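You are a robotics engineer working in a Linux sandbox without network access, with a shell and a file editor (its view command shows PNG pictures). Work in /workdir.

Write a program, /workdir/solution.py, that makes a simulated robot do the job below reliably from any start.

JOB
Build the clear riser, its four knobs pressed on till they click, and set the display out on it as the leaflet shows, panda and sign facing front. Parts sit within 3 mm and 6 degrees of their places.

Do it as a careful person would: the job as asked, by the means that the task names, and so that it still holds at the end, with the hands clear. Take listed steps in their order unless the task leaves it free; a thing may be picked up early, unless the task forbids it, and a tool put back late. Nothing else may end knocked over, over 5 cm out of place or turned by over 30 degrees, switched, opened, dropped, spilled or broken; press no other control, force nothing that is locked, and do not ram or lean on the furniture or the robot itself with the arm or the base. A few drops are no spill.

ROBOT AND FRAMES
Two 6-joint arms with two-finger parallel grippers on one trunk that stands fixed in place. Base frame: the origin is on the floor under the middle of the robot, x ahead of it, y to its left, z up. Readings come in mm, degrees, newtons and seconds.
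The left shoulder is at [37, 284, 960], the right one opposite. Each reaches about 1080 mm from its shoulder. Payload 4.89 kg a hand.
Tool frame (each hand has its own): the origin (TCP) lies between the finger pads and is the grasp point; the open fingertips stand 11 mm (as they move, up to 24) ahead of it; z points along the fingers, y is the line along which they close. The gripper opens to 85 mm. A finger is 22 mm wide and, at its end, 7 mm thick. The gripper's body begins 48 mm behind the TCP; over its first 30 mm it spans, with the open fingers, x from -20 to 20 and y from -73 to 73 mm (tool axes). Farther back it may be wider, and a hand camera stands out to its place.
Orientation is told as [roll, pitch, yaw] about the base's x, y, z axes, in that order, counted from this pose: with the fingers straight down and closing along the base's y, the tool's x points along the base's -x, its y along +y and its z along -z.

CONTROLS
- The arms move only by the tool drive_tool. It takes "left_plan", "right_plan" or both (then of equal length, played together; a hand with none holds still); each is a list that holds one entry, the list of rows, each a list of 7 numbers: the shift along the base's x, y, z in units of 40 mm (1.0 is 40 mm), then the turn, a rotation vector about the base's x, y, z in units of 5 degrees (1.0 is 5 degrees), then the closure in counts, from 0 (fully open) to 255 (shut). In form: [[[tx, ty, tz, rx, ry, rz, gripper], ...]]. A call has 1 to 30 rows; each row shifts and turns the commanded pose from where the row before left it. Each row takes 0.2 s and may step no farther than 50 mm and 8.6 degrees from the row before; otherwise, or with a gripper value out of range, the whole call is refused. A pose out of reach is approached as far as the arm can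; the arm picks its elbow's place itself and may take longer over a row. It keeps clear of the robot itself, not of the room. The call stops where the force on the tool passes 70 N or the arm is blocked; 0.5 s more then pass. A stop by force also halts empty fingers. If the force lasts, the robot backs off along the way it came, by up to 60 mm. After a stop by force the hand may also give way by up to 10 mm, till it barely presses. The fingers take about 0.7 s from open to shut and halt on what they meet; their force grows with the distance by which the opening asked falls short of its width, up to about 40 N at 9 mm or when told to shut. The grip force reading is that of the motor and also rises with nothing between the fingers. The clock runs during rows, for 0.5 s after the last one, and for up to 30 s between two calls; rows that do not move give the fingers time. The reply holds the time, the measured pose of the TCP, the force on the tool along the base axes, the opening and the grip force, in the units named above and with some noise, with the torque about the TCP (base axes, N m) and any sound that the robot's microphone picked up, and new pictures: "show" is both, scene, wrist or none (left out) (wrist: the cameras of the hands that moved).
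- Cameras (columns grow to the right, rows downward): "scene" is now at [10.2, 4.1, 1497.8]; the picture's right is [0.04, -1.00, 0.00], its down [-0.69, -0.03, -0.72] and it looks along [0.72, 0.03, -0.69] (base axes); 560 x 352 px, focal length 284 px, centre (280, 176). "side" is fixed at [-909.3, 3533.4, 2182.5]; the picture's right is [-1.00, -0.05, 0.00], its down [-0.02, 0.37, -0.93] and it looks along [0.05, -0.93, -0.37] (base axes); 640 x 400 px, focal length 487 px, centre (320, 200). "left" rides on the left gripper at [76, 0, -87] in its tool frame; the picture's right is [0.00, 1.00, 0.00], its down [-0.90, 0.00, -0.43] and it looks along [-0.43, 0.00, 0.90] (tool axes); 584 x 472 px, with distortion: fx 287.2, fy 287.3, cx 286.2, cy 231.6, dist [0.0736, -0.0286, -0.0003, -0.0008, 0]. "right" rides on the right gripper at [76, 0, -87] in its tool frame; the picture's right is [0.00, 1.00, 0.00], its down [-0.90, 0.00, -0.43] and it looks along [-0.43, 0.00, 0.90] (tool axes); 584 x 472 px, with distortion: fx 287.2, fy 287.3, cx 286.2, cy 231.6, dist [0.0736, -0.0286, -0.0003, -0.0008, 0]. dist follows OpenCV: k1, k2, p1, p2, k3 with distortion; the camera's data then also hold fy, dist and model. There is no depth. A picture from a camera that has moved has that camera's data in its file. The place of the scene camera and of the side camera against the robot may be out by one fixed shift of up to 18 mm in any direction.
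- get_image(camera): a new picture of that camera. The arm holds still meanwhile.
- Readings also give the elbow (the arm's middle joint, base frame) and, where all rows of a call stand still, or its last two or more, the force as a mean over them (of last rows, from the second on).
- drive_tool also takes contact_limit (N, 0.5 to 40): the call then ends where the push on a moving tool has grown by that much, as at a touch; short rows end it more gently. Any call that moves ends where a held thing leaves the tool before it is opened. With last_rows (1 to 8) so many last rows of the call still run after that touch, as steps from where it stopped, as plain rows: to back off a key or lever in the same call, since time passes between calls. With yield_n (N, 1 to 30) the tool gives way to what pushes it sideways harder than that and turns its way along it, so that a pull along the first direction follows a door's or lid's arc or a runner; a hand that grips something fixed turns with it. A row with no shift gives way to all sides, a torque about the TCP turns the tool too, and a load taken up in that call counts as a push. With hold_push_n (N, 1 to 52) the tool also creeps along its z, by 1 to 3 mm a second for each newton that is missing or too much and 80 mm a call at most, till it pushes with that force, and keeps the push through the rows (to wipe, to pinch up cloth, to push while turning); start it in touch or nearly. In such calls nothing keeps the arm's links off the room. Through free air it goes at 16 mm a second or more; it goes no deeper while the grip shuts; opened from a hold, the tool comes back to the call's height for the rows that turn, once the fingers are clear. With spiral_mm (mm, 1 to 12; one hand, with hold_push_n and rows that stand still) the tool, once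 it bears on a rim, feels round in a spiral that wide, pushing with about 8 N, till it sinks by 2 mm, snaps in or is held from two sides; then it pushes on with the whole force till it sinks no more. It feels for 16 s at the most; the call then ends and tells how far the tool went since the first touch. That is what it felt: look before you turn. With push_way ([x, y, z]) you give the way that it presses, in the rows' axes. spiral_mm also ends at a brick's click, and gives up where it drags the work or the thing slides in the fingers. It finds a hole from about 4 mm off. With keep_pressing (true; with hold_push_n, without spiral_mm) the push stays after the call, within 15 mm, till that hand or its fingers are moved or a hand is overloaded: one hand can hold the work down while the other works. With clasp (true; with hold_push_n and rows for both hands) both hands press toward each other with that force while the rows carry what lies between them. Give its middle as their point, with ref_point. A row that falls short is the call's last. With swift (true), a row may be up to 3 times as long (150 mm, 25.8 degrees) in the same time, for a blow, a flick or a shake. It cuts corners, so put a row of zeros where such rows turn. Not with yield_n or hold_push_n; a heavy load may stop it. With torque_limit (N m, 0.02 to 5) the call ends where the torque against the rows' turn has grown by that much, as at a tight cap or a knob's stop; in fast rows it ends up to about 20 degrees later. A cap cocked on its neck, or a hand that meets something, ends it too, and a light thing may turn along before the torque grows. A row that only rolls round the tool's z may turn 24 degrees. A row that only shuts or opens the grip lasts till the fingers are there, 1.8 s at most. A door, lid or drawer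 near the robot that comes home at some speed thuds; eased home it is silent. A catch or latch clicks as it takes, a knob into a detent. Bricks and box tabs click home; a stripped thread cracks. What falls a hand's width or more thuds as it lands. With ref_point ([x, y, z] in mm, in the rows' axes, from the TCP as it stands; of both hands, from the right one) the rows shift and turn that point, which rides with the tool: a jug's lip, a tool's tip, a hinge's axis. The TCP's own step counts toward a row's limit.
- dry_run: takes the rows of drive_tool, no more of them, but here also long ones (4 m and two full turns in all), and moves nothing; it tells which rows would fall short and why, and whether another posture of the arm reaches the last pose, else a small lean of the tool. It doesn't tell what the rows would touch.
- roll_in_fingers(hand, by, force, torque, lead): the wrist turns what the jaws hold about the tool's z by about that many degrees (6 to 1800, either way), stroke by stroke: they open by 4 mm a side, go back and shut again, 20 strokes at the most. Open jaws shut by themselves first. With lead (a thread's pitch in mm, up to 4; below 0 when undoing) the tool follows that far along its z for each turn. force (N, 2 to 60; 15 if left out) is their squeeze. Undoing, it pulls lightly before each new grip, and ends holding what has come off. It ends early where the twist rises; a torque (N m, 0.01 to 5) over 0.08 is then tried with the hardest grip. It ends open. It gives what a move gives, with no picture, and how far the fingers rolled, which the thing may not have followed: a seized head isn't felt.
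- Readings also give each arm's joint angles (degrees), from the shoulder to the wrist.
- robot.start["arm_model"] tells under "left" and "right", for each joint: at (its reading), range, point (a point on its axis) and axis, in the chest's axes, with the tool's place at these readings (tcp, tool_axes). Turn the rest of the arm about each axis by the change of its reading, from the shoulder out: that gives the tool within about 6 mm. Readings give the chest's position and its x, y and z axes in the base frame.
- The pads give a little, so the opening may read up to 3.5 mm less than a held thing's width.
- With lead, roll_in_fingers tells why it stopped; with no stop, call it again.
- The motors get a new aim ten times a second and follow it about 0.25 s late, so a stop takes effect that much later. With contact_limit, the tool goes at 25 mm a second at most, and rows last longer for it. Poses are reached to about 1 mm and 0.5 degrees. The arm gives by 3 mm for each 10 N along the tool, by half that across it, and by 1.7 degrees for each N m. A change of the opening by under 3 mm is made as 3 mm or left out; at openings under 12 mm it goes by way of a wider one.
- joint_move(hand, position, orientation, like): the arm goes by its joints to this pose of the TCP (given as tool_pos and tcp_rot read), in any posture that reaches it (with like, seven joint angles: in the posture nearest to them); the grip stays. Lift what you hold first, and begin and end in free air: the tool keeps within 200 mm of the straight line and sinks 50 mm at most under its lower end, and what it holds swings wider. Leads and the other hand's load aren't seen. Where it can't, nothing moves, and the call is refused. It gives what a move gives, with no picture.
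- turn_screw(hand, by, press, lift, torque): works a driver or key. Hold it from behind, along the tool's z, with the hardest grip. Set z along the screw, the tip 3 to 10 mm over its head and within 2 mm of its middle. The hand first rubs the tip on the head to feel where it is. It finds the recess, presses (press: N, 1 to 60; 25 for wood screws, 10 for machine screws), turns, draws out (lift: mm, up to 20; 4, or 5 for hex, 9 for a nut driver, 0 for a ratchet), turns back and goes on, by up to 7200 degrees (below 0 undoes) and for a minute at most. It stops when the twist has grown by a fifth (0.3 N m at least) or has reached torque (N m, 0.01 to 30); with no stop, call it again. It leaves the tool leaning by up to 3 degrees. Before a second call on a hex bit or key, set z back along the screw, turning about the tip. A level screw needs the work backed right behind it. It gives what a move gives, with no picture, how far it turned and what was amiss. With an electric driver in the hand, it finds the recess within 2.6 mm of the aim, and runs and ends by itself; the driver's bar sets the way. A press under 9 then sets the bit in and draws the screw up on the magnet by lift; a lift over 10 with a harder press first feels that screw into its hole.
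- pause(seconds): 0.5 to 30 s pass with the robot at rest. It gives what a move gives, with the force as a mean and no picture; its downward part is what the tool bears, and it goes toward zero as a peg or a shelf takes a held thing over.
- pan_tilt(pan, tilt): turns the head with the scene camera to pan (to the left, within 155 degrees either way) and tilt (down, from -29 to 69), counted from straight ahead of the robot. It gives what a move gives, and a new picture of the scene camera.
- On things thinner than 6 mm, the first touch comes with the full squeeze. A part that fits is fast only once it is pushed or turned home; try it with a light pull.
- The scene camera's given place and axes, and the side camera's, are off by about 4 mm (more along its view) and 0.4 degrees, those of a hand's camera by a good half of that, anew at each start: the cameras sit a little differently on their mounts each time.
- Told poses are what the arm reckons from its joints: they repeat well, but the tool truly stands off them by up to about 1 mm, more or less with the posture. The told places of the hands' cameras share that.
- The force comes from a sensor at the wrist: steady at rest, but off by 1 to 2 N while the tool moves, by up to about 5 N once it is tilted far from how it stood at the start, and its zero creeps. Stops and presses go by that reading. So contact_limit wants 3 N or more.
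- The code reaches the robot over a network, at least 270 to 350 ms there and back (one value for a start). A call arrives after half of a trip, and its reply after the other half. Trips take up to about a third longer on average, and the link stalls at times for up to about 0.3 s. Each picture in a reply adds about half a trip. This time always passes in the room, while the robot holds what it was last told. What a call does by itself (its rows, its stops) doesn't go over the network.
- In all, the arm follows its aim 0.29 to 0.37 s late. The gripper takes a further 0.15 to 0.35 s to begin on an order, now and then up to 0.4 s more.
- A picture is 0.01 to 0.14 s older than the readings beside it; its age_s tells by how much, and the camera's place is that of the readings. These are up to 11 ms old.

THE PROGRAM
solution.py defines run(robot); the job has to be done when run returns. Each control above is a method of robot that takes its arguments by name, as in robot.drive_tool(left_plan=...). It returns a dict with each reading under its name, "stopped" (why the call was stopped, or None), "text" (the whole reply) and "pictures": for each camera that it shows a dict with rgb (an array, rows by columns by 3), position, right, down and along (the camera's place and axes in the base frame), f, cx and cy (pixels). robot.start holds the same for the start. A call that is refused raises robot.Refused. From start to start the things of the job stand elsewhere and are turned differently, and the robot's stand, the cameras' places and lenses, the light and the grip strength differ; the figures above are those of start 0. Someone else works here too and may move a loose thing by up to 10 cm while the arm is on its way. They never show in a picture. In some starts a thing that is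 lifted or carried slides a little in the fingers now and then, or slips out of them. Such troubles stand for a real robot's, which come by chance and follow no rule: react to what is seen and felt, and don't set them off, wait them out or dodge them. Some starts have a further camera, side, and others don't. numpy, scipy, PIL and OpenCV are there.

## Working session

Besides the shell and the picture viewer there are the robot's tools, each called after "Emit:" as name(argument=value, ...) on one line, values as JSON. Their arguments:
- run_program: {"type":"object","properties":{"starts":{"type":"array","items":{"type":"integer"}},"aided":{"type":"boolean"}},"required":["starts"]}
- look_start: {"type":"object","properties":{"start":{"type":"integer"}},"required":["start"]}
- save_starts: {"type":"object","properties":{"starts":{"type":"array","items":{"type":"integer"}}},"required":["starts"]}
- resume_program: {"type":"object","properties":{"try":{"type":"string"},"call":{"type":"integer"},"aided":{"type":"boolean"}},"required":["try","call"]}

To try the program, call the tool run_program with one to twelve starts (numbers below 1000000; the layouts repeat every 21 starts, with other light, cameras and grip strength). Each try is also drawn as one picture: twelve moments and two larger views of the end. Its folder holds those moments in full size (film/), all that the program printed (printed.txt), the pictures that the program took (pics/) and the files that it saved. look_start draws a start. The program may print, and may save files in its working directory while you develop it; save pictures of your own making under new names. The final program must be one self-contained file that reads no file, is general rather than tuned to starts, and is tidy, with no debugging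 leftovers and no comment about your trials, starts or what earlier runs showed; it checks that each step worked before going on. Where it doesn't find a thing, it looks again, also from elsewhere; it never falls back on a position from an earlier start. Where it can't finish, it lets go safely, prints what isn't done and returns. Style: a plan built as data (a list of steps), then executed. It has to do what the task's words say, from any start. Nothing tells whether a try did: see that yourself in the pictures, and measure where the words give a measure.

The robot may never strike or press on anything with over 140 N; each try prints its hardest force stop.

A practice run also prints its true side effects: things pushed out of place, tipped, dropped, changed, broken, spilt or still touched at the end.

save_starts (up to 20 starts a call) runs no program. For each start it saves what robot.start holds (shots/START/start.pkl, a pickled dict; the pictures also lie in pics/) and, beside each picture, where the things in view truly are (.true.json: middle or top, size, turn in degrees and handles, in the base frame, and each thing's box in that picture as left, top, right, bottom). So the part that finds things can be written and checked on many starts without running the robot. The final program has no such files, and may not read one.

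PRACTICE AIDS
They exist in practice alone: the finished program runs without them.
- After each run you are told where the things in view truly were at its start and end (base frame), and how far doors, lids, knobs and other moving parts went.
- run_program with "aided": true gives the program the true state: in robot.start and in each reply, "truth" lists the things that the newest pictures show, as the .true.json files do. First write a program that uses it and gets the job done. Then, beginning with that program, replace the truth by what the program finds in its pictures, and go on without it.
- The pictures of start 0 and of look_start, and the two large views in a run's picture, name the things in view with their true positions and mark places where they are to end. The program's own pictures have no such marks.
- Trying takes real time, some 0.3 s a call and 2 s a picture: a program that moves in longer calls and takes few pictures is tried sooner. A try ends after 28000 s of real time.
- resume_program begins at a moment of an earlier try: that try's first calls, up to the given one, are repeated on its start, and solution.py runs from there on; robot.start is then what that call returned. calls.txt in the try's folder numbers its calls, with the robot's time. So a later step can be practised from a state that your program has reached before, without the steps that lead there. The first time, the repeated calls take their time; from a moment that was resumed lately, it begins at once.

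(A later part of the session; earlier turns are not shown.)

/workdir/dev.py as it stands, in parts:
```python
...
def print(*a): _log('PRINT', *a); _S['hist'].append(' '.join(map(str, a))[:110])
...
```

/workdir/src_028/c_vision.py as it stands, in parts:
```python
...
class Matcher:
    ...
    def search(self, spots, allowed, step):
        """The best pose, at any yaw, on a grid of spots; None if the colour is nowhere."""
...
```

Emit:
run_program(starts=[84,85,86,87,88,89,90,91,92,93,94,95], aided=true)

```text
start 84: the program ran to its end; ended at 1216 s after 485 calls; force stops 0; side effects: none; picture: runs/029_start84/film.png
truly, at the start (base frame, mm): riser plinth middle [903.0, 40.0, 756.0], turned -91.0 degrees; riser post middle [956.0, 454.0, 801.0], turned -89.0 degrees; riser post middle [956.0, 406.0, 801.0], turned -89.0 degrees; riser post middle [957.0, 358.0, 801.0], turned -89.0 degrees; riser post middle [958.0, 310.0, 801.0], turned -89.0 degrees; clear riser deck middle [688.0, 64.0, 755.0], turned 97.0 degrees; small cocoa tub middle [789.0, -239.0, 784.0], turned -104.0 degrees; small cocoa tub middle [968.0, -341.0, 784.0], turned 11.0 degrees; panda ornament middle [854.0, -469.0, 780.0], turned 110.0 degrees; oblong sweet dish middle [653.0, -201.0, 750.0], turned 82.0 degrees; foil truffle middle [660.0, -376.0, 750.0], turned 139.0 degrees; foil truffle middle [856.0, -224.0, 750.0], turned 96.0 degrees; foil truffle middle [882.0, -393.0, 750.0], turned -79.0 degrees; roast sample tin middle [784.0, 308.0, 771.0], turned -175.0 degrees; roast sample tin middle [787.0, 554.0, 771.0], turned 82.0 degrees; roast sample tin middle [705.0, 303.0, 771.0], turned 136.0 degrees
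truly, at the end (base frame, mm): riser plinth middle [795.0, 52.0, 756.0], turned -91.0 degrees; riser post middle [791.0, -111.0, 803.0], turned -136.0 degrees; riser post middle [794.0, 215.0, 803.0], turned -105.0 degrees; riser post middle [867.0, -112.0, 803.0], turned -151.0 degrees; riser post middle [870.0, 215.0, 803.0], turned -91.0 degrees; clear riser deck middle [830.0, 52.0, 860.0], turned -91.0 degrees; small cocoa tub middle [829.0, 164.0, 894.0], turned -91.0 degrees; small cocoa tub middle [828.0, 94.0, 894.0], turned 89.0 degrees; panda ornament middle [828.0, 23.0, 890.0], turned -91.0 degrees; oblong sweet dish middle [826.0, -52.0, 860.0], turned 89.0 degrees; roast sample tin middle [736.0, 177.0, 777.0], turned 171.0 degrees; roast sample tin middle [736.0, 107.0, 777.0], turned 51.0 degrees; roast sample tin middle [736.0, 37.0, 777.0], turned 99.0 degrees; cocoa sign middle [734.0, -57.0, 790.0], turned -90.0 degrees; riser knob middle [870.0, 215.0, 859.0], turned -168.0 degrees; riser knob middle [794.0, 215.0, 859.0], turned -136.0 degrees
2 setbacks; ['The riser is built and the display is set out.']

start 85: the program ran to its end; ended at 1289 s after 476 calls; force stops 0; side effects: none; picture: runs/029_start85/film.png
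truly, at the start (base frame, mm): riser plinth middle [876.0, 27.0, 756.0], turned -90.0 degrees; riser post middle [939.0, 475.0, 801.0], turned -90.0 degrees; riser post middle [939.0, 427.0, 801.0], turned -90.0 degrees; riser post middle [938.0, 379.0, 801.0], turned -90.0 degrees; riser post middle [938.0, 331.0, 801.0], turned -90.0 degrees; clear riser deck middle [689.0, 26.0, 755.0], turned -93.0 degrees; small cocoa tub middle [920.0, -256.0, 784.0], turned -78.0 degrees; small cocoa tub middle [816.0, -359.0, 784.0], turned 62.0 degrees; panda ornament middle [674.0, -206.0, 780.0], turned -101.0 degrees; oblong sweet dish middle [816.0, -251.0, 750.0], turned -90.0 degrees; foil truffle middle [627.0, -301.0, 750.0], turned -73.0 degrees; foil truffle middle [983.0, -298.0, 750.0], turned -39.0 degrees; foil truffle middle [723.0, -460.0, 750.0], turned -142.0 degrees; roast sample tin middle [747.0, 532.0, 771.0], turned -28.0 degrees; roast sample tin middle [765.0, 286.0, 771.0], turned 31.0 degrees; roast sample tin middle [848.0, 566.0, 771.0], turned 125.0 degrees
truly, at the end (base frame, mm): riser plinth middle [806.0, 40.0, 756.0], turned -90.0 degrees; riser post middle [804.0, -123.0, 803.0], turned -134.0 degrees; riser post middle [802.0, 203.0, 803.0], turned -104.0 degrees; riser post middle [881.0, -121.0, 803.0], turned -164.0 degrees; riser post middle [878.0, 204.0, 803.0], turned -104.0 degrees; clear riser deck middle [841.0, 40.0, 860.0], turned -89.0 degrees; small cocoa tub middle [839.0, 152.0, 894.0], turned -90.0 degrees; small cocoa tub middle [839.0, 82.0, 894.0], turned 90.0 degrees; panda ornament middle [839.0, 11.0, 890.0], turned -91.0 degrees; oblong sweet dish middle [840.0, -64.0, 860.0], turned -90.0 degrees; roast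 sample tin middle [746.0, 165.0, 777.0], turned -43.0 degrees; roast sample tin middle [747.0, 94.0, 777.0], turned 17.0 degrees; roast sample tin middle [747.0, 24.0, 777.0], turned 80.0 degrees; cocoa sign middle [747.0, -70.0, 790.0], turned -89.0 degrees; riser knob middle [881.0, -121.0, 859.0], turned -177.0 degrees; riser knob middle [878.0, 204.0, 859.0], turned -87.0 degrees
3 setbacks; ['The riser is built and the display is set out.']

start 86: the program ran to its end; ended at 1384 s after 521 calls; force stops 0; side effects: none; picture: runs/029_start86/film.png
truly, at the start (base frame, mm): riser plinth middle [886.0, -51.0, 756.0], turned -95.0 degrees; riser post middle [924.0, 331.0, 801.0], turned -86.0 degrees; riser post middle [927.0, 283.0, 801.0], turned -86.0 degrees; riser post middle [930.0, 235.0, 801.0], turned -86.0 degrees; riser post middle [933.0, 187.0, 801.0], turned -86.0 degrees; clear riser deck middle [684.0, -63.0, 755.0], turned -95.0 degrees; small cocoa tub middle [868.0, -457.0, 784.0], turned 138.0 degrees; small cocoa tub middle [1133.0, -289.0, 784.0], turned 85.0 degrees; panda ornament middle [822.0, -323.0, 780.0], turned 153.0 degrees; oblong sweet dish middle [1026.0, -314.0, 750.0], turned 87.0 degrees; foil truffle middle [662.0, -339.0, 750.0], turned 154.0 degrees; foil truffle middle [755.0, -348.0, 750.0], turned -39.0 degrees; roast sample tin middle [681.0, 217.0, 771.0], turned -125.0 degrees; roast sample tin middle [940.0, 420.0, 771.0], turned 119.0 degrees; roast sample tin middle [774.0, 209.0, 771.0], turned 160.0 degrees; cocoa sign middle [716.0, -433.0, 776.0], turned -103.0 degrees
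truly, at the end (base frame, mm): riser plinth middle [806.0, -32.0, 756.0], turned -90.0 degrees; riser post middle [803.0, -195.0, 803.0], turned 123.0 degrees; riser post middle [804.0, 131.0, 803.0], turned -106.0 degrees; riser post middle [878.0, -195.0, 803.0], turned -136.0 degrees; riser post middle [880.0, 130.0, 803.0], turned -80.0 degrees; clear riser deck middle [841.0, -32.0, 860.0], turned -90.0 degrees; small cocoa tub middle [840.0, 80.0, 894.0], turned 90.0 degrees; small cocoa tub middle [840.0, 11.0, 894.0], turned 90.0 degrees; panda ornament middle [874.0, -243.0, 760.0], turned -91.0 degrees; oblong sweet dish middle [837.0, -136.0, 860.0], turned 90.0 degrees; foil truffle middle [866.0, -547.0, 750.0], turned -105.0 degrees; foil truffle middle [662.0, -339.0, 750.0], turned 154.0 degrees; foil truffle middle [755.0, -348.0, 750.0], turned -39.0 degrees; roast sample tin middle [747.0, 93.0, 777.0], turned -141.0 degrees; roast sample tin middle [747.0, 22.0, 777.0], turned 90.0 degrees; roast sample tin middle [747.0, -48.0, 777.0], turned 114.0 degrees
4 setbacks; ['Stopped: there is no way to get at the panda. Not done: set the panda on its mark; lay truffle 1 in the dish; ']

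start 87: the program ran to its end; ended at 1093 s after 421 calls; force stops 0; side effects: none; picture: runs/029_start87/film.png
truly, at the start (base frame, mm): riser plinth middle [879.0, -37.0, 756.0], turned -87.0 degrees; riser post middle [910.0, 385.0, 801.0], turned -84.0 degrees; riser post middle [915.0, 337.0, 801.0], turned -84.0 degrees; riser post middle [920.0, 289.0, 801.0], turned -84.0 degrees; riser post middle [926.0, 242.0, 801.0], turned -84.0 degrees; clear riser deck middle [690.0, -37.0, 755.0], turned -90.0 degrees; small cocoa tub middle [1060.0, -173.0, 784.0], turned 88.0 degrees; small cocoa tub middle [933.0, -379.0, 784.0], turned 168.0 degrees; panda ornament middle [743.0, -440.0, 780.0], turned -159.0 degrees; oblong sweet dish middle [846.0, -343.0, 750.0], turned -179.0 degrees; foil truffle middle [811.0, -425.0, 750.0], turned -88.0 degrees; foil truffle middle [1017.0, -425.0, 750.0], turned 54.0 degrees; foil truffle middle [673.0, -436.0, 750.0], turned -13.0 degrees; roast sample tin middle [703.0, 196.0, 771.0], turned 15.0 degrees; roast sample tin middle [707.0, 341.0, 771.0], turned 28.0 degrees; roast sample tin middle [995.0, 249.0, 771.0], turned 15.0 degrees
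truly, at the end (base frame, mm): riser plinth middle [803.0, -40.0, 756.0], turned -89.0 degrees; riser post middle [802.0, -202.0, 803.0], turned -119.0 degrees; riser post middle [798.0, 123.0, 803.0], turned -104.0 degrees; riser post middle [879.0, -201.0, 803.0], turned -149.0 degrees; riser post middle [874.0, 125.0, 803.0], turned -89.0 degrees; clear riser deck middle [838.0, -39.0, 860.0], turned -89.0 degrees; small cocoa tub middle [834.0, 74.0, 894.0], turned 91.0 degrees; small cocoa tub middle [834.0, 4.0, 894.0], turned -89.0 degrees; panda ornament middle [835.0, -68.0, 890.0], turned -89.0 degrees; oblong sweet dish middle [837.0, -142.0, 860.0], turned -89.0 degrees; foil truffle middle [836.0, -142.0, 864.0], turned -57.0 degrees; foil truffle middle [866.0, -141.0, 864.0], turned 51.0 degrees; foil truffle middle [808.0, -142.0, 864.0], turned 4.0 degrees; roast sample tin middle [742.0, 84.0, 777.0], turned 0.0 degrees; roast sample tin middle [742.0, 14.0, 777.0], turned -1.0 degrees; roast sample tin middle [743.0, -55.0, 777.0], turned 0.0 degrees
0 setbacks; ['The riser is built and the display is set out.']

start 88: the program ran to its end; ended at 1312 s after 501 calls; force stops 0; side effects: none; picture: runs/029_start88/film.png
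truly, at the start (base frame, mm): riser plinth middle [884.0, 151.0, 756.0], turned -85.0 degrees; riser post middle [947.0, 544.0, 801.0], turned -88.0 degrees; riser post middle [949.0, 496.0, 801.0], turned -88.0 degrees; riser post middle [950.0, 448.0, 801.0], turned -88.0 degrees; riser post middle [952.0, 400.0, 801.0], turned -88.0 degrees; clear riser deck middle [683.0, 71.0, 755.0], turned -92.0 degrees; small cocoa tub middle [972.0, -314.0, 784.0], turned 75.0 degrees; small cocoa tub middle [801.0, -259.0, 784.0], turned 12.0 degrees; panda ornament middle [717.0, -374.0, 780.0], turned -178.0 degrees; oblong sweet dish middle [852.0, -119.0, 750.0], turned 84.0 degrees; foil truffle middle [1003.0, -121.0, 750.0], turned 87.0 degrees; foil truffle middle [715.0, -293.0, 750.0], turned -11.0 degrees; foil truffle middle [730.0, -238.0, 750.0], turned -97.0 degrees; roast sample tin middle [952.0, 662.0, 771.0], turned 32.0 degrees; roast sample tin middle [730.0, 471.0, 771.0], turned 39.0 degrees; roast sample tin middle [800.0, 601.0, 771.0], turned -165.0 degrees
truly, at the end (base frame, mm): riser plinth middle [804.0, 113.0, 756.0], turned -89.0 degrees; riser post middle [804.0, -50.0, 803.0], turned -134.0 degrees; riser post middle [798.0, 275.0, 803.0], turned -104.0 degrees; riser post middle [880.0, -49.0, 803.0], turned -135.0 degrees; riser post middle [874.0, 277.0, 803.0], turned -104.0 degrees; clear riser deck middle [838.0, 113.0, 860.0], turned -89.0 degrees; small cocoa tub middle [834.0, 225.0, 894.0], turned 92.0 degrees; small cocoa tub middle [835.0, 156.0, 894.0], turned 91.0 degrees; panda ornament middle [837.0, 84.0, 890.0], turned -90.0 degrees; oblong sweet dish middle [838.0, 10.0, 860.0], turned 91.0 degrees; foil truffle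 middle [838.0, 10.0, 864.0], turned 148.0 degrees; foil truffle middle [866.0, 11.0, 864.0], turned 7.0 degrees; foil truffle middle [809.0, 9.0, 864.0], turned -77.0 degrees; roast sample tin middle [743.0, 236.0, 777.0], turned 18.0 degrees; roast sample tin middle [743.0, 166.0, 777.0], turned 10.0 degrees; roast sample tin middle [745.0, 96.0, 777.0], turned 144.0 degrees
2 setbacks; ['The riser is built and the display is set out.']

start 89: the program ran to its end; ended at 1063 s after 402 calls; force stops 0; side effects: none; picture: runs/029_start89/film.png
truly, at the start (base frame, mm): riser plinth middle [873.0, -53.0, 756.0], turned -88.0 degrees; riser post middle [926.0, 346.0, 801.0], turned -94.0 degrees; riser post middle [923.0, 298.0, 801.0], turned -94.0 degrees; riser post middle [920.0, 251.0, 801.0], turned -94.0 degrees; riser post middle [917.0, 203.0, 801.0], turned -94.0 degrees; clear riser deck middle [685.0, -33.0, 755.0], turned -89.0 degrees; small cocoa tub middle [977.0, -318.0, 784.0], turned 6.0 degrees; small cocoa tub middle [677.0, -525.0, 784.0], turned -95.0 degrees; panda ornament middle [833.0, -313.0, 780.0], turned 145.0 degrees; oblong sweet dish middle [946.0, -425.0, 750.0], turned -15.0 degrees; foil truffle middle [1023.0, -213.0, 750.0], turned 121.0 degrees; foil truffle middle [693.0, -262.0, 750.0], turned 57.0 degrees; foil truffle middle [875.0, -454.0, 750.0], turned -3.0 degrees; roast sample tin middle [763.0, 355.0, 771.0], turned 117.0 degrees; roast sample tin middle [697.0, 335.0, 771.0], turned -49.0 degrees; roast sample tin middle [1003.0, 240.0, 771.0], turned -119.0 degrees
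truly, at the end (base frame, mm): riser plinth middle [804.0, -40.0, 756.0], turned -89.0 degrees; riser post middle [804.0, -203.0, 803.0], turned -134.0 degrees; riser post middle [798.0, 123.0, 803.0], turned -104.0 degrees; riser post middle [880.0, -201.0, 803.0], turned -133.0 degrees; riser post middle [874.0, 124.0, 803.0], turned -104.0 degrees; clear riser deck middle [838.0, -38.0, 860.0], turned -89.0 degrees; small cocoa tub middle [834.0, 73.0, 894.0], turned 91.0 degrees; small cocoa tub middle [836.0, 2.0, 894.0], turned -89.0 degrees; panda ornament middle [838.0, -67.0, 890.0], turned -88.0 degrees; oblong sweet dish middle [838.0, -143.0, 860.0], turned -89.0 degrees; foil truffle middle [868.0, -141.0, 864.0], turned 93.0 degrees; foil truffle middle [838.0, -142.0, 864.0], turned 73.0 degrees; foil truffle middle [810.0, -143.0, 864.0], turned 18.0 degrees; roast sample tin middle [742.0, 84.0, 777.0], turned 103.0 degrees; roast sample tin middle [744.0, 12.0, 777.0], turned -79.0 degrees; roast sample tin middle [744.0, -56.0, 777.0], turned -163.0 degrees
0 setbacks; ['The riser is built and the display is set out.']

start 90: the program ran to its end; ended at 1144 s after 462 calls; force stops 0; side effects: none; picture: runs/029_start90/film.png
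truly, at the start (base frame, mm): riser plinth middle [885.0, -33.0, 756.0], turned -87.0 degrees; riser post middle [930.0, 358.0, 801.0], turned -88.0 degrees; riser post middle [931.0, 310.0, 801.0], turned -88.0 degrees; riser post middle [933.0, 262.0, 801.0], turned -88.0 degrees; riser post middle [934.0, 214.0, 801.0], turned -88.0 degrees; clear riser deck middle [672.0, -51.0, 755.0], turned -89.0 degrees; small cocoa tub middle [841.0, -503.0, 784.0], turned 95.0 degrees; small cocoa tub middle [850.0, -407.0, 784.0], turned -45.0 degrees; panda ornament middle [813.0, -302.0, 780.0], turned -164.0 degrees; oblong sweet dish middle [958.0, -344.0, 750.0], turned -30.0 degrees; foil truffle middle [699.0, -500.0, 750.0], turned 53.0 degrees; foil truffle middle [731.0, -312.0, 750.0], turned -170.0 degrees; foil truffle middle [777.0, -383.0, 750.0], turned 49.0 degrees; roast sample tin middle [737.0, 443.0, 771.0], turned -21.0 degrees; roast sample tin middle [761.0, 272.0, 771.0], turned 4.0 degrees; roast sample tin middle [680.0, 369.0, 771.0], turned 160.0 degrees
truly, at the end (base frame, mm): riser plinth middle [807.0, -11.0, 756.0], turned -90.0 degrees; riser post middle [805.0, -174.0, 803.0], turned -120.0 degrees; riser post middle [803.0, 152.0, 803.0], turned -104.0 degrees; riser post middle [880.0, -173.0, 803.0], turned -134.0 degrees; riser post middle [879.0, 153.0, 803.0], turned -90.0 degrees; clear riser deck middle [842.0, -10.0, 860.0], turned -90.0 degrees; small cocoa tub middle [840.0, 102.0, 894.0], turned 90.0 degrees; small cocoa tub middle [840.0, 32.0, 894.0], turned -90.0 degrees; panda ornament middle [839.0, -39.0, 890.0], turned -90.0 degrees; oblong sweet dish middle [839.0, -112.0, 860.0], turned -90.0 degrees;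 foil truffle middle [868.0, -111.0, 864.0], turned 101.0 degrees; foil truffle middle [839.0, -112.0, 864.0], turned -126.0 degrees; foil truffle middle [811.0, -112.0, 864.0], turned 45.0 degrees; roast sample tin middle [747.0, 114.0, 777.0], turned -35.0 degrees; roast sample tin middle [746.0, 43.0, 777.0], turned -11.0 degrees; roast sample tin middle [747.0, -27.0, 777.0], turned 115.0 degrees
1 setbacks; ['The riser is built and the display is set out.']

start 91: the program ran to its end; ended at 1268 s after 494 calls; force stops 0; side effects: none; picture: runs/029_start91/film.png
truly, at the start (base frame, mm): riser plinth middle [865.0, -21.0, 756.0], turned -91.0 degrees; riser post middle [902.0, 452.0, 801.0], turned -87.0 degrees; riser post middle [904.0, 404.0, 801.0], turned -87.0 degrees; riser post middle [906.0, 356.0, 801.0], turned -87.0 degrees; riser post middle [909.0, 308.0, 801.0], turned -87.0 degrees; clear riser deck middle [678.0, 46.0, 755.0], turned -94.0 degrees; small cocoa tub middle [788.0, -397.0, 784.0], turned -47.0 degrees; small cocoa tub middle [656.0, -419.0, 784.0], turned -171.0 degrees; panda ornament middle [872.0, -351.0, 780.0], turned 104.0 degrees; oblong sweet dish middle [1058.0, -296.0, 750.0], turned 175.0 degrees; foil truffle middle [944.0, -276.0, 750.0], turned -143.0 degrees; foil truffle middle [1013.0, -386.0, 750.0], turned -180.0 degrees; foil truffle middle [913.0, -417.0, 750.0], turned -93.0 degrees; roast sample tin middle [694.0, 343.0, 771.0], turned 82.0 degrees; roast sample tin middle [696.0, 276.0, 771.0], turned -31.0 degrees; roast sample tin middle [807.0, 494.0, 771.0], turned -12.0 degrees
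truly, at the end (base frame, mm): riser plinth middle [800.0, 19.0, 756.0], turned -90.0 degrees; riser post middle [797.0, -144.0, 803.0], turned -135.0 degrees; riser post middle [799.0, 181.0, 803.0], turned -105.0 degrees; riser post middle [872.0, -145.0, 803.0], turned -150.0 degrees; riser post middle [875.0, 181.0, 803.0], turned -105.0 degrees; clear riser deck middle [836.0, 19.0, 860.0], turned -91.0 degrees; small cocoa tub middle [834.0, 130.0, 894.0], turned -91.0 degrees; small cocoa tub middle [833.0, 63.0, 894.0], turned -90.0 degrees; panda ornament middle [833.0, -11.0, 890.0], turned -92.0 degrees; oblong sweet dish middle [833.0, -84.0, 860.0], turned -91.0 degrees; foil truffle middle [833.0, -84.0, 864.0], turned -128.0 degrees; foil truffle middle [862.0, -84.0, 864.0], turned 102.0 degrees; foil truffle middle [805.0, -83.0, 864.0], turned -73.0 degrees; roast sample tin middle [741.0, 143.0, 777.0], turned 112.0 degrees; roast sample tin middle [742.0, 74.0, 777.0], turned -47.0 degrees; roast sample tin middle [742.0, 3.0, 777.0], turned -57.0 degrees
3 setbacks; ['The riser is built and the display is set out.']

start 92: the program ran to its end; ended at 1133 s after 438 calls; force stops 0; side effects: none; picture: runs/029_start92/film.png
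truly, at the start (base frame, mm): riser plinth middle [863.0, 41.0, 756.0], turned -91.0 degrees; riser post middle [970.0, 463.0, 801.0], turned -107.0 degrees; riser post middle [957.0, 417.0, 801.0], turned -107.0 degrees; riser post middle [943.0, 371.0, 801.0], turned -107.0 degrees; riser post middle [929.0, 325.0, 801.0], turned -107.0 degrees; clear riser deck middle [679.0, 57.0, 755.0], turned -89.0 degrees; small cocoa tub middle [898.0, -401.0, 784.0], turned 128.0 degrees; small cocoa tub middle [796.0, -337.0, 784.0], turned 56.0 degrees; panda ornament middle [684.0, -174.0, 780.0], turned 160.0 degrees; oblong sweet dish middle [903.0, -241.0, 750.0], turned -82.0 degrees; foil truffle middle [651.0, -275.0, 750.0], turned -36.0 degrees; foil truffle middle [842.0, -480.0, 750.0], turned 173.0 degrees; roast sample tin middle [773.0, 341.0, 771.0], turned -169.0 degrees; roast sample tin middle [858.0, 456.0, 771.0], turned -63.0 degrees; roast sample tin middle [697.0, 459.0, 771.0], turned 175.0 degrees; cocoa sign middle [690.0, -366.0, 776.0], turned -90.0 degrees
truly, at the end (base frame, mm): riser plinth middle [807.0, 47.0, 756.0], turned -90.0 degrees; riser post middle [804.0, -115.0, 803.0], turned -149.0 degrees; riser post middle [805.0, 210.0, 803.0], turned -120.0 degrees; riser post middle [880.0, -116.0, 803.0], turned -179.0 degrees; riser post middle [881.0, 210.0, 803.0], turned -119.0 degrees; clear riser deck middle [842.0, 47.0, 860.0], turned -90.0 degrees; small cocoa tub middle [840.0, 159.0, 894.0], turned 91.0 degrees; small cocoa tub middle [839.0, 90.0, 894.0], turned 90.0 degrees; panda ornament middle [839.0, 19.0, 890.0], turned -91.0 degrees; oblong sweet dish middle [840.0, -56.0, 860.0], turned -90.0 degrees; roast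 sample tin middle [747.0, 171.0, 777.0], turned 176.0 degrees; roast sample tin middle [748.0, 101.0, 777.0], turned -93.0 degrees; roast sample tin middle [748.0, 32.0, 777.0], turned 129.0 degrees; cocoa sign middle [747.0, -62.0, 790.0], turned -90.0 degrees; riser knob middle [881.0, 210.0, 859.0], turned -89.0 degrees; riser knob middle [880.0, -116.0, 859.0], turned -125.0 degrees
0 setbacks; ['The riser is built and the display is set out.']

start 93: the program ran to its end; ended at 1133 s after 414 calls; force stops 0; side effects: none; picture: runs/029_start93/film.png
truly, at the start (base frame, mm): riser plinth middle [868.0, 160.0, 756.0], turned -88.0 degrees; riser post middle [930.0, 543.0, 801.0], turned -90.0 degrees; riser post middle [930.0, 495.0, 801.0], turned -90.0 degrees; riser post middle [930.0, 447.0, 801.0], turned -90.0 degrees; riser post middle [930.0, 399.0, 801.0], turned -90.0 degrees; clear riser deck middle [679.0, 146.0, 755.0], turned -93.0 degrees; small cocoa tub middle [777.0, -241.0, 784.0], turned -162.0 degrees; small cocoa tub middle [1050.0, -4.0, 784.0], turned -148.0 degrees; panda ornament middle [710.0, -342.0, 780.0], turned 80.0 degrees; oblong sweet dish middle [833.0, -131.0, 750.0], turned -102.0 degrees; foil truffle middle [929.0, -337.0, 750.0], turned -25.0 degrees; foil truffle middle [714.0, -112.0, 750.0], turned -139.0 degrees; foil truffle middle [882.0, -364.0, 750.0], turned -139.0 degrees; roast sample tin middle [1003.0, 465.0, 771.0], turned -16.0 degrees; roast sample tin middle [1004.0, 602.0, 771.0], turned -48.0 degrees; roast sample tin middle [688.0, 537.0, 771.0], turned -92.0 degrees
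truly, at the end (base frame, mm): riser plinth middle [803.0, 135.0, 756.0], turned -89.0 degrees; riser post middle [803.0, -29.0, 803.0], turned -134.0 degrees; riser post middle [798.0, 298.0, 803.0], turned -104.0 degrees; riser post middle [879.0, -27.0, 803.0], turned -134.0 degrees; clear riser deck middle [838.0, 135.0, 860.0], turned -89.0 degrees; small cocoa tub middle [833.0, 247.0, 894.0], turned -89.0 degrees; small cocoa tub middle [835.0, 179.0, 894.0], turned -90.0 degrees; panda ornament middle [836.0, 107.0, 890.0], turned -91.0 degrees; oblong sweet dish middle [837.0, 32.0, 860.0], turned -89.0 degrees; foil truffle middle [808.0, 32.0, 864.0], turned 18.0 degrees; foil truffle middle [837.0, 32.0, 864.0], turned -138.0 degrees; roast sample tin middle [741.0, 258.0, 777.0], turned -29.0 degrees; roast sample tin middle [743.0, 188.0, 777.0], turned -62.0 degrees; roast sample tin middle [743.0, 118.0, 777.0], turned -136.0 degrees; cocoa sign middle [744.0, 24.0, 790.0], turned -89.0 degrees; riser knob middle [879.0, -27.0, 859.0], turned 147.0 degrees
0 setbacks; ['The riser is built and the display is set out.']

start 94: the program ran to its end; ended at 1247 s after 490 calls; force stops 0; side effects: none; picture: runs/029_start94/film.png
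truly, at the start (base frame, mm): riser plinth middle [879.0, -82.0, 756.0], turned -88.0 degrees; riser post middle [926.0, 342.0, 801.0], turned -90.0 degrees; riser post middle [926.0, 294.0, 801.0], turned -90.0 degrees; riser post middle [926.0, 246.0, 801.0], turned -90.0 degrees; riser post middle [926.0, 198.0, 801.0], turned -90.0 degrees; clear riser deck middle [679.0, -59.0, 755.0], turned -94.0 degrees; small cocoa tub middle [659.0, -306.0, 784.0], turned 81.0 degrees; small cocoa tub middle [929.0, -352.0, 784.0], turned 166.0 degrees; panda ornament middle [995.0, -522.0, 780.0], turned 15.0 degrees; oblong sweet dish middle [770.0, -337.0, 750.0], turned -99.0 degrees; foil truffle middle [924.0, -545.0, 750.0], turned -28.0 degrees; foil truffle middle [1087.0, -240.0, 750.0], turned -71.0 degrees; foil truffle middle [686.0, -568.0, 750.0], turned -59.0 degrees; roast sample tin middle [733.0, 294.0, 771.0], turned -134.0 degrees; roast sample tin middle [848.0, 405.0, 771.0], turned -91.0 degrees; roast sample tin middle [1002.0, 276.0, 771.0], turned -15.0 degrees
truly, at the end (base frame, mm): riser plinth middle [805.0, -40.0, 756.0], turned -90.0 degrees; riser post middle [803.0, -204.0, 803.0], turned -120.0 degrees; riser post middle [802.0, 122.0, 803.0], turned -104.0 degrees; riser post middle [879.0, -203.0, 803.0], turned -165.0 degrees; riser post middle [877.0, 123.0, 803.0], turned -103.0 degrees; clear riser deck middle [839.0, -40.0, 860.0], turned -90.0 degrees; small cocoa tub middle [837.0, 72.0, 894.0], turned 90.0 degrees; small cocoa tub middle [837.0, 2.0, 894.0], turned -90.0 degrees; panda ornament middle [838.0, -69.0, 890.0], turned -91.0 degrees; oblong sweet dish middle [837.0, -143.0, 860.0], turned -90.0 degrees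; foil truffle middle [809.0, -142.0, 864.0], turned 0.0 degrees; foil truffle middle [837.0, -142.0, 864.0], turned 4.0 degrees; foil truffle middle [867.0, -142.0, 864.0], turned -16.0 degrees; roast sample tin middle [744.0, 84.0, 777.0], turned -148.0 degrees; roast sample tin middle [745.0, 13.0, 777.0], turned -120.0 degrees; roast sample tin middle [745.0, -56.0, 777.0], turned -60.0 degrees
0 setbacks; ['The riser is built and the display is set out.']

start 95: the program ran to its end; ended at 1160 s after 446 calls; force stops 0; side effects: rd panda on the floor; picture: runs/029_start95/film.png
truly, at the start (base frame, mm): riser plinth middle [902.0, 46.0, 756.0], turned -84.0 degrees; riser post middle [973.0, 454.0, 801.0], turned -107.0 degrees; riser post middle [959.0, 408.0, 801.0], turned -107.0 degrees; riser post middle [945.0, 362.0, 801.0], turned -107.0 degrees; riser post middle [931.0, 317.0, 801.0], turned -107.0 degrees; clear riser deck middle [683.0, 16.0, 755.0], turned -91.0 degrees; small cocoa tub middle [1014.0, -379.0, 784.0], turned 84.0 degrees; small cocoa tub middle [858.0, -400.0, 784.0], turned 72.0 degrees; panda ornament middle [641.0, -237.0, 780.0], turned 44.0 degrees; oblong sweet dish middle [828.0, -221.0, 750.0], turned 86.0 degrees; foil truffle middle [654.0, -432.0, 750.0], turned 106.0 degrees; foil truffle middle [1060.0, -166.0, 750.0], turned 11.0 degrees; foil truffle middle [907.0, -325.0, 750.0], turned 112.0 degrees; roast sample tin middle [652.0, 303.0, 771.0], turned -32.0 degrees; roast sample tin middle [776.0, 437.0, 771.0], turned -52.0 degrees; roast sample tin middle [779.0, 338.0, 771.0], turned 149.0 degrees
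truly, at the end (base frame, mm): riser plinth middle [805.0, 13.0, 756.0], turned -89.0 degrees; riser post middle [805.0, -150.0, 803.0], turned -149.0 degrees; riser post middle [799.0, 176.0, 803.0], turned -118.0 degrees; riser post middle [881.0, -149.0, 803.0], turned -179.0 degrees; riser post middle [875.0, 177.0, 803.0], turned -119.0 degrees; clear riser deck middle [839.0, 13.0, 860.0], turned -89.0 degrees; small cocoa tub middle [835.0, 125.0, 894.0], turned 91.0 degrees; small cocoa tub middle [835.0, 57.0, 894.0], turned 91.0 degrees; panda ornament middle [446.0, -362.0, 19.0], turned 97.0 degrees; oblong sweet dish middle [838.0, -90.0, 860.0], turned 91.0 degrees; foil truffle middle [654.0, -432.0, 750.0], turned 106.0 degrees; roast sample tin middle [743.0, 137.0, 777.0], turned -47.0 degrees; roast sample tin middle [744.0, 66.0, 777.0], turned -82.0 degrees; roast sample tin middle [745.0, -4.0, 777.0], turned 119.0 degrees; cocoa sign middle [746.0, -99.0, 790.0], turned -89.0 degrees; riser knob middle [881.0, -149.0, 859.0], turned -154.0 degrees
2 setbacks; ['Stopped: the panda is nowhere to be seen. Not done: set the panda on its mark; lay truffle 1 in the dish; lay ']
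```

```bash
cd /workdir && python fr.py 029 | sed 's/knob unseen; //g; s/sign unseen;* *//'; for s in 86 95; do echo == $s; awk '/STEP set the panda/{p=1} p' runs/029_start$s/log.txt | grep -v "look p\|refine" | cut -c1-200 | head -14; done
```

```text
== 029_start84
  386 !sign OUT mv !sign does not go down into its place
  END cpu 78 calls 484 pics 108
  GRADE 
== 029_start85
  939 !panda OUT id(upright/0) mv !panda OUT id(upright/0) mv
  1091 !truffle OUT id(lying0/90) mv id(upright/0) mv
  END cpu 96 calls 475 pics 128
  GRADE 
== 029_start86
  380 !post OUT id-nox2 id(lying0/90 e3) mv !post does not go down into its place
  1231 !dish≠was id(upright/0) mv
  1313 !panda OUT id(lying315/99) !Stopped: there is no way to get at the panda. Not done: set the panda on its mark; lay tru
  END cpu 131 calls 520 pics 131
  GRADE BAD panda far y-1 t99; BAD truffle far y0 t0; BAD truffle far y0 t0; BAD truffle far y0 t0
== 029_start87
  END cpu 77 calls 420 pics 101
  GRADE 
== 029_start88
  409 !sign OUT id(upright/15 e4) mv
  605 !blue tin≠was id(upright/0) mv
  END cpu 85 calls 500 pics 122
  GRADE 
== 029_start89
  END cpu 75 calls 401 pics 99
  GRADE tin [1.7, 1.1, 0.2] y0 t0; deck [-1.6, -1.3, 0.0] y-0 t0
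== 029_start90
  608 !noclose knob id(upright/None e99) mv
  END cpu 81 calls 461 pics 111
  GRADE tub [-0.8, 1.6, 0.0] y-0 t0; dish [-2.0, -0.5, 0.0] y-0 t0; truffle [-2.9, -0.5, 0.2] y0 t0; truffle [-2.0, -0.5, 0.2] y0 t0; truffle [-2.2, 0.5, 0.2] y0 t0
== 029_start91
  382 !sign OUT mv
  663 !noclose knob id(upright/0) mv
  1137 !truffle OUT id(lying0/90) mv id(upright/0) mv
  END cpu 86 calls 493 pics 123
  GRADE tub [-2.0, -0.4, -0.0] y0 t0; truffle [-2.0, 1.6, 0.2] y0 t0
== 029_start92
  END cpu 80 calls 437 pics 105
  GRADE 
== 029_start93
  END cpu 77 calls 413 pics 101
  GRADE BAD post far y0 t0; truffle [-1.9, -0.1, 0.2] y0 t0
== 029_start94
  END cpu 82 calls 489 pics 115
  GRADE truffle [-1.8, -0.8, 0.2] y0 t0; truffle [-2.0, 0.2, 0.2] y0 t0
== 029_start95
  415 !yellow tin≠was id(upright/0) mv
  971 !panda OUT !Stopped: the panda is nowhere to be seen. Not done: set the panda on its mark; lay truffle
  END cpu 80 calls 445 pics 120
  GRADE BAD panda far y-174 t101; BAD truffle far y0 t0; BAD truffle far y0 t0; BAD truffle far y0 t0
== 86
1296.8 STEP set the panda on its mark call 499
1296.8   plan panda upright [ 823.5 -322.9  740. ] -> [838.4 -60.2 850. ] R c1.6 w42 o58 | lean 0 roll 53 spare 156 | lean 0 roll -44 spare 49 0.1s
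1301.7   #500 r 12 d [ -10.6 -160.8  -52.9] g 83  -> [824.0, -323.2, 869.1] F [-0.4, 0.6, 1.3] w 57.4 0.1 
1301.7   confirm panda True n 198 share 0.71 like 0.76 [ 822.6 -323.6  740. ] 152.9 err [ 0.6 -0.6 -0.5] yaw -0.1 tilt 0.0/0
1303.6   #502 r 2 d [-1.4 -0.4  0. ] g 83  -> [822.1, -323.0, 868.8] F [-0.9, -0.4, 0.8] w 57.4 0.1 
1308.1   #503 r 18 d [  0.5  -0.6 -82.5] g 83 {'contact_limit': 6} -> [822.4, -323.1, 785.5] F [-0.6, 0.5, 1.1] w 57.4 0.0 
1310.4   #504 r 4 d [0. 0. 0.] g 164  -> [822.4, -323.2, 785.8] F [-0.6, 0.2, 1.6] w 41.9 41.5 
1313.1   #505 r 26 d [ 15.7 262.6 188.4] g 164  -> [824.1, -292.3, 924.2] F [-0.2, -0.6, 0.6] w 30.4 0.1 heard: thud | stopped in row 10: the held thing left the tool; the commanded pose is now the me
1313.1 PRINT set the panda on its mark: the panda slipped out of the fingers; trying again
1315.9   #506 r 9 d [-41.7  72.4  77. ] g 0  -> [782.5, -220.0, 1001.6] F [0.1, -0.6, 1.2] w 85.2 0.0 
1319.7   #508 r 12 d [-42.  -72.6 -58.1] g 0  -> [740.4, -292.9, 943.0] F [0.0, -0.6, 0.8] w 85.2 0.0 
1323.5   #510 r 12 d [ 42.  -72.4   0.5] g 0  -> [782.5, -364.9, 943.4] F [-0.5, 0.0, 0.4] w 85.2 0.0 
1323.5   discover panda True lying 315 like 0.68 [ 837.3 -250.6  766.7] -90.5 err [ 1.6 -0.3  0.5] yaw 0.5 tilt 99.0/99 2.9s
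1333.8   #512 r 30 d [ 90.  164.2 -34.5] g 0  -> [871.8, -201.5, 909.5] F [0.4, 0.9, 0.8] w 85.2 0.1 
== 95
 954.1 STEP set the panda on its mark call 371
 954.1   plan panda upright [ 640.8 -236.3  740. ] -> [837.1 -14.7 850. ] R c2.8 w42 o58 | lean 5 roll -67 spare 305 | lean 5 roll 76 spare 28 0.2s
 959.9   #372 r 16 d [-198.4 -119.2  -50.5] g 83  -> [641.3, -235.7, 869.3] F [1.5, 0.8, 0.3] w 57.1 0.1 
 959.9   confirm panda True n 189 share 0.71 like 0.73 [ 640.8 -236.4  740. ] 44.2 err [-0.2  0.6 -0.5] yaw 0.2 tilt 0.0/0
 961.9   #374 r 2 d [-0.4 -0.4  0. ] g 83  -> [640.5, -235.7, 869.3] F [0.9, 0.7, -0.2] w 57.1 0.1 
 966.3   #375 r 18 d [  0.4  -0.4 -82.1] g 83 {'contact_limit': 6} -> [640.8, -235.8, 787.8] F [1.1, 1.1, 0.1] w 57.1 0.1 
 968.6   #376 r 4 d [0. 0. 0.] g 164  -> [640.6, -235.6, 789.0] F [0.1, 0.8, 5.0] w 39.1 39.1 
 971.9   #377 r 28 d [196.9 220.2 182. ] g 164  -> [704.9, -163.7, 923.8] F [1.3, 0.8, -0.3] w 30.5 0.0 stopped in row 12: the held thing left the tool; the commanded pose is now the measured one
 971.9 PRINT set the panda on its mark: the panda slipped out of the fingers; trying again
 976.6   #378 r 19 d [-42.6  72.3  19.7] g 0  -> [663.0, -90.5, 943.8] F [1.3, 1.4, 0.6] w 85.2 0.1 heard: thud, thud
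 980.5   #380 r 12 d [-42.7 -73.6  -0.3] g 0  -> [620.9, -164.9, 943.3] F [1.9, 0.7, 0.2] w 85.2 0.0 
 984.3   #382 r 12 d [ 41.4 -71.9   0.2] g 0  -> [662.6, -236.0, 943.3] F [1.2, 1.1, 0.1] w 85.2 0.0 
 984.3   discover panda False upright like 0.73 [ 704.3 -164.3  874.8] 0.8 err [258.2 197.9 895.3] yaw -96.2 tilt 0.2/101 2.4s
 991.4   #384 r 16 d [ -32.6 -284.   116.7] g 0  -> [629.6, -520.1, 1060.7] F [1.5, 0.9, 0.5] w 85.2 0.0 
```

```bash
cd /workdir && for d in runs/029_start*; do echo -n "${d#runs/029_} "; awk '/STEP set the panda/{p=1} /STEP lay truffle 1/{p=0} p' $d/log.txt | grep -E "plan panda|g 164|held err|confirm panda" | sed -E 's/.*plan panda.*\] ([LR]) c[0-9.]+ w[0-9]+ o[0-9]+ \| lean ([0-9]+).*/\n   \1 lean\2/; s/.*held err (\[.*\]) yaw ([-0-9.]+) tilt (.*)/held\1y\2t\3/; s/.*confirm panda.* (\[.*\]) ([-0-9.]+) err.*/yaw\2/; s/.* w ([0-9.]+) ([0-9.]+).*/\1/' | tr '\n' ' ' | cut -c1-330; echo; done
```

```text
start84     R lean5 yaw109.5 42.0 42.0 42.0 held[ 0.2  1.3 -0.3]y0.5t0.4/1 42.0 42.0 yaw-91.0 

start85     R lean5 yaw-100.8 41.5 30.4 30.4     R lean5 yaw-102.3 41.5 30.4 30.4     R lean5 yaw-116.7 41.5 41.5 held[ 0.5  0.7 -0.1]y0.8t0.3/1 41.5 41.5 yaw-90.8 

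start86     R lean0 yaw152.9 41.9 30.4 

start87     R lean5 yaw-159.7 41.9 41.9 41.9 held[-0.1  0.8 -0.2]y-0.3t0.3/1 41.9 41.9 yaw-88.0 

start88     R lean10 yaw-177.6 42.1 42.1 42.1 held[-0.5  0.  -0.3]y0.0t0.4/1 42.1 42.1 yaw-89.5 

start89     R lean5 yaw145.2 41.6 41.6 held[-0.7 -0.2 -0.8]y-0.9t0.3/0 41.6 41.6 yaw-87.5 

start90     R lean5 yaw-164.2 42.0 42.0 held[ 0.6  0.7 -0.4]y0.0t0.1/0 42.0 42.0 yaw-89.0 

start91     R lean5 yaw103.8 42.1 42.1 42.1 held[-0.5  0.4  0.1]y-0.3t0.1/0 42.1 42.1 yaw-91.1 

start92     R lean5 yaw159.7 42.0 42.0 held[-0.6  0.1 -0.6]y0.8t0.3/0 42.0 42.0 yaw-90.4 

start93     R lean15 yaw80.4 41.6 41.6 41.6 held[-0.9 -0.  -0.5]y1.2t0.2/0 41.6 41.6 yaw-90.4 

start94     R lean15 yaw15.4 41.6 41.6 41.6 41.6 41.6     R lean5 yaw-88.6 41.6 41.6 held[-0.   1.5 -0.3]y1.3t0.4/1 41.6 41.6 yaw-90.8 

start95     R lean5 yaw44.2 39.1 30.5 
```

```bash
cd /workdir && cat > t48.py <<'E'
"""slides and slip-outs by kind"""
import glob,re,sys,collections,numpy as np
C=collections.defaultdict(lambda:[0,0,[]]); ev=[]
for d in sorted(sum([glob.glob(f'runs/{r}_start*') for r in sys.argv[1:]],[])):
    L=open(d+'/log.txt').read().split('\n'); kind=None; e=[]
    for i,l in enumerate(L):
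        m=re.search(r' plan (.*?) (upright|lying|upside|on its)',l)
        if m: kind=m[1].split()[-1]
        m=re.search(r'set_down_. held err \[(.*?)\]',l)
        if m and 'set_down' not in L[i-3]:
            z=float(m[1].split()[2]); C[kind][0]+=1
            if 2<abs(z)<60: C[kind][2].append(round(z)); e.append(f'{kind}{z:.0f}')
        elif 'set_down' in l and 'no truth' in l: C[kind][0]+=1
        if 'slipped out' in l:
            p=L[i-1]; C[kind][1]+=1; m=re.search(r' (\d+) d \[(.*?)\].*?(row (\d+))',p)
            e.append(f'{kind.upper()}({m[4]}/{m[1]})' if m else kind.upper())
    print(d[5:],*e)
for k,v in C.items(): print(k,v)
E
python t48.py 024 025 029
```

```text
024_start45 TIN(9/14) knob29 TUB(6/30) dish5
024_start47
024_start48
024_start49
024_start50
024_start52
024_start53 post44 knob26
024_start54 post51 post-3 post44 PANDA(6/29)
024_start55 PLINTH(25/25)
024_start57 POST(6/17) KNOB(7/28) tub4 tub5 dish5
024_start59 POST(16/30)
024_start61 KNOB(10/30) tub6
025_start63
025_start64
025_start65 knob41 knob30 tub11 PANDA(7/27)
025_start67 SIGN(12/21)
025_start68 KNOB(30/30) knob26 TRUFFLE(19/28)
025_start70 knob26
025_start71
025_start72
025_start73 knob29
025_start77
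025_start79 post32 KNOB(12/19) PANDA(6/30)
025_start81
029_start84 SIGN(7/29) sign15
029_start85 dish3 PANDA(5/28) PANDA(5/28) TRUFFLE(12/25)
029_start86 POST(13/13) PANDA(10/26)
029_start87 knob2 knob29 tub6
029_start88 post18 SIGN(12/21) knob30 tub3
029_start89
029_start90
029_start91 SIGN(6/18) tin5 knob29 knob27 TRUFFLE(10/28)
029_start92 knob29 knob27
029_start93
029_start94 knob30 tub6
029_start95 tub6 PANDA(12/28)
post [132, 3, [44, 51, -3, 44, 32, 18]]
sign [31, 4, [15]]
tin [90, 1, [5]]
deck [30, 0, []]
knob [120, 4, [29, 26, 41, 30, 26, 26, 29, 2, 29, 30, 29, 27, 29, 27, 30]]
tub [71, 1, [4, 5, 6, 11, 6, 3, 6, 6]]
dish [32, 0, [5, 5, 3]]
panda [29, 7, []]
truffle [77, 3, []]
plinth [0, 1, []]
```

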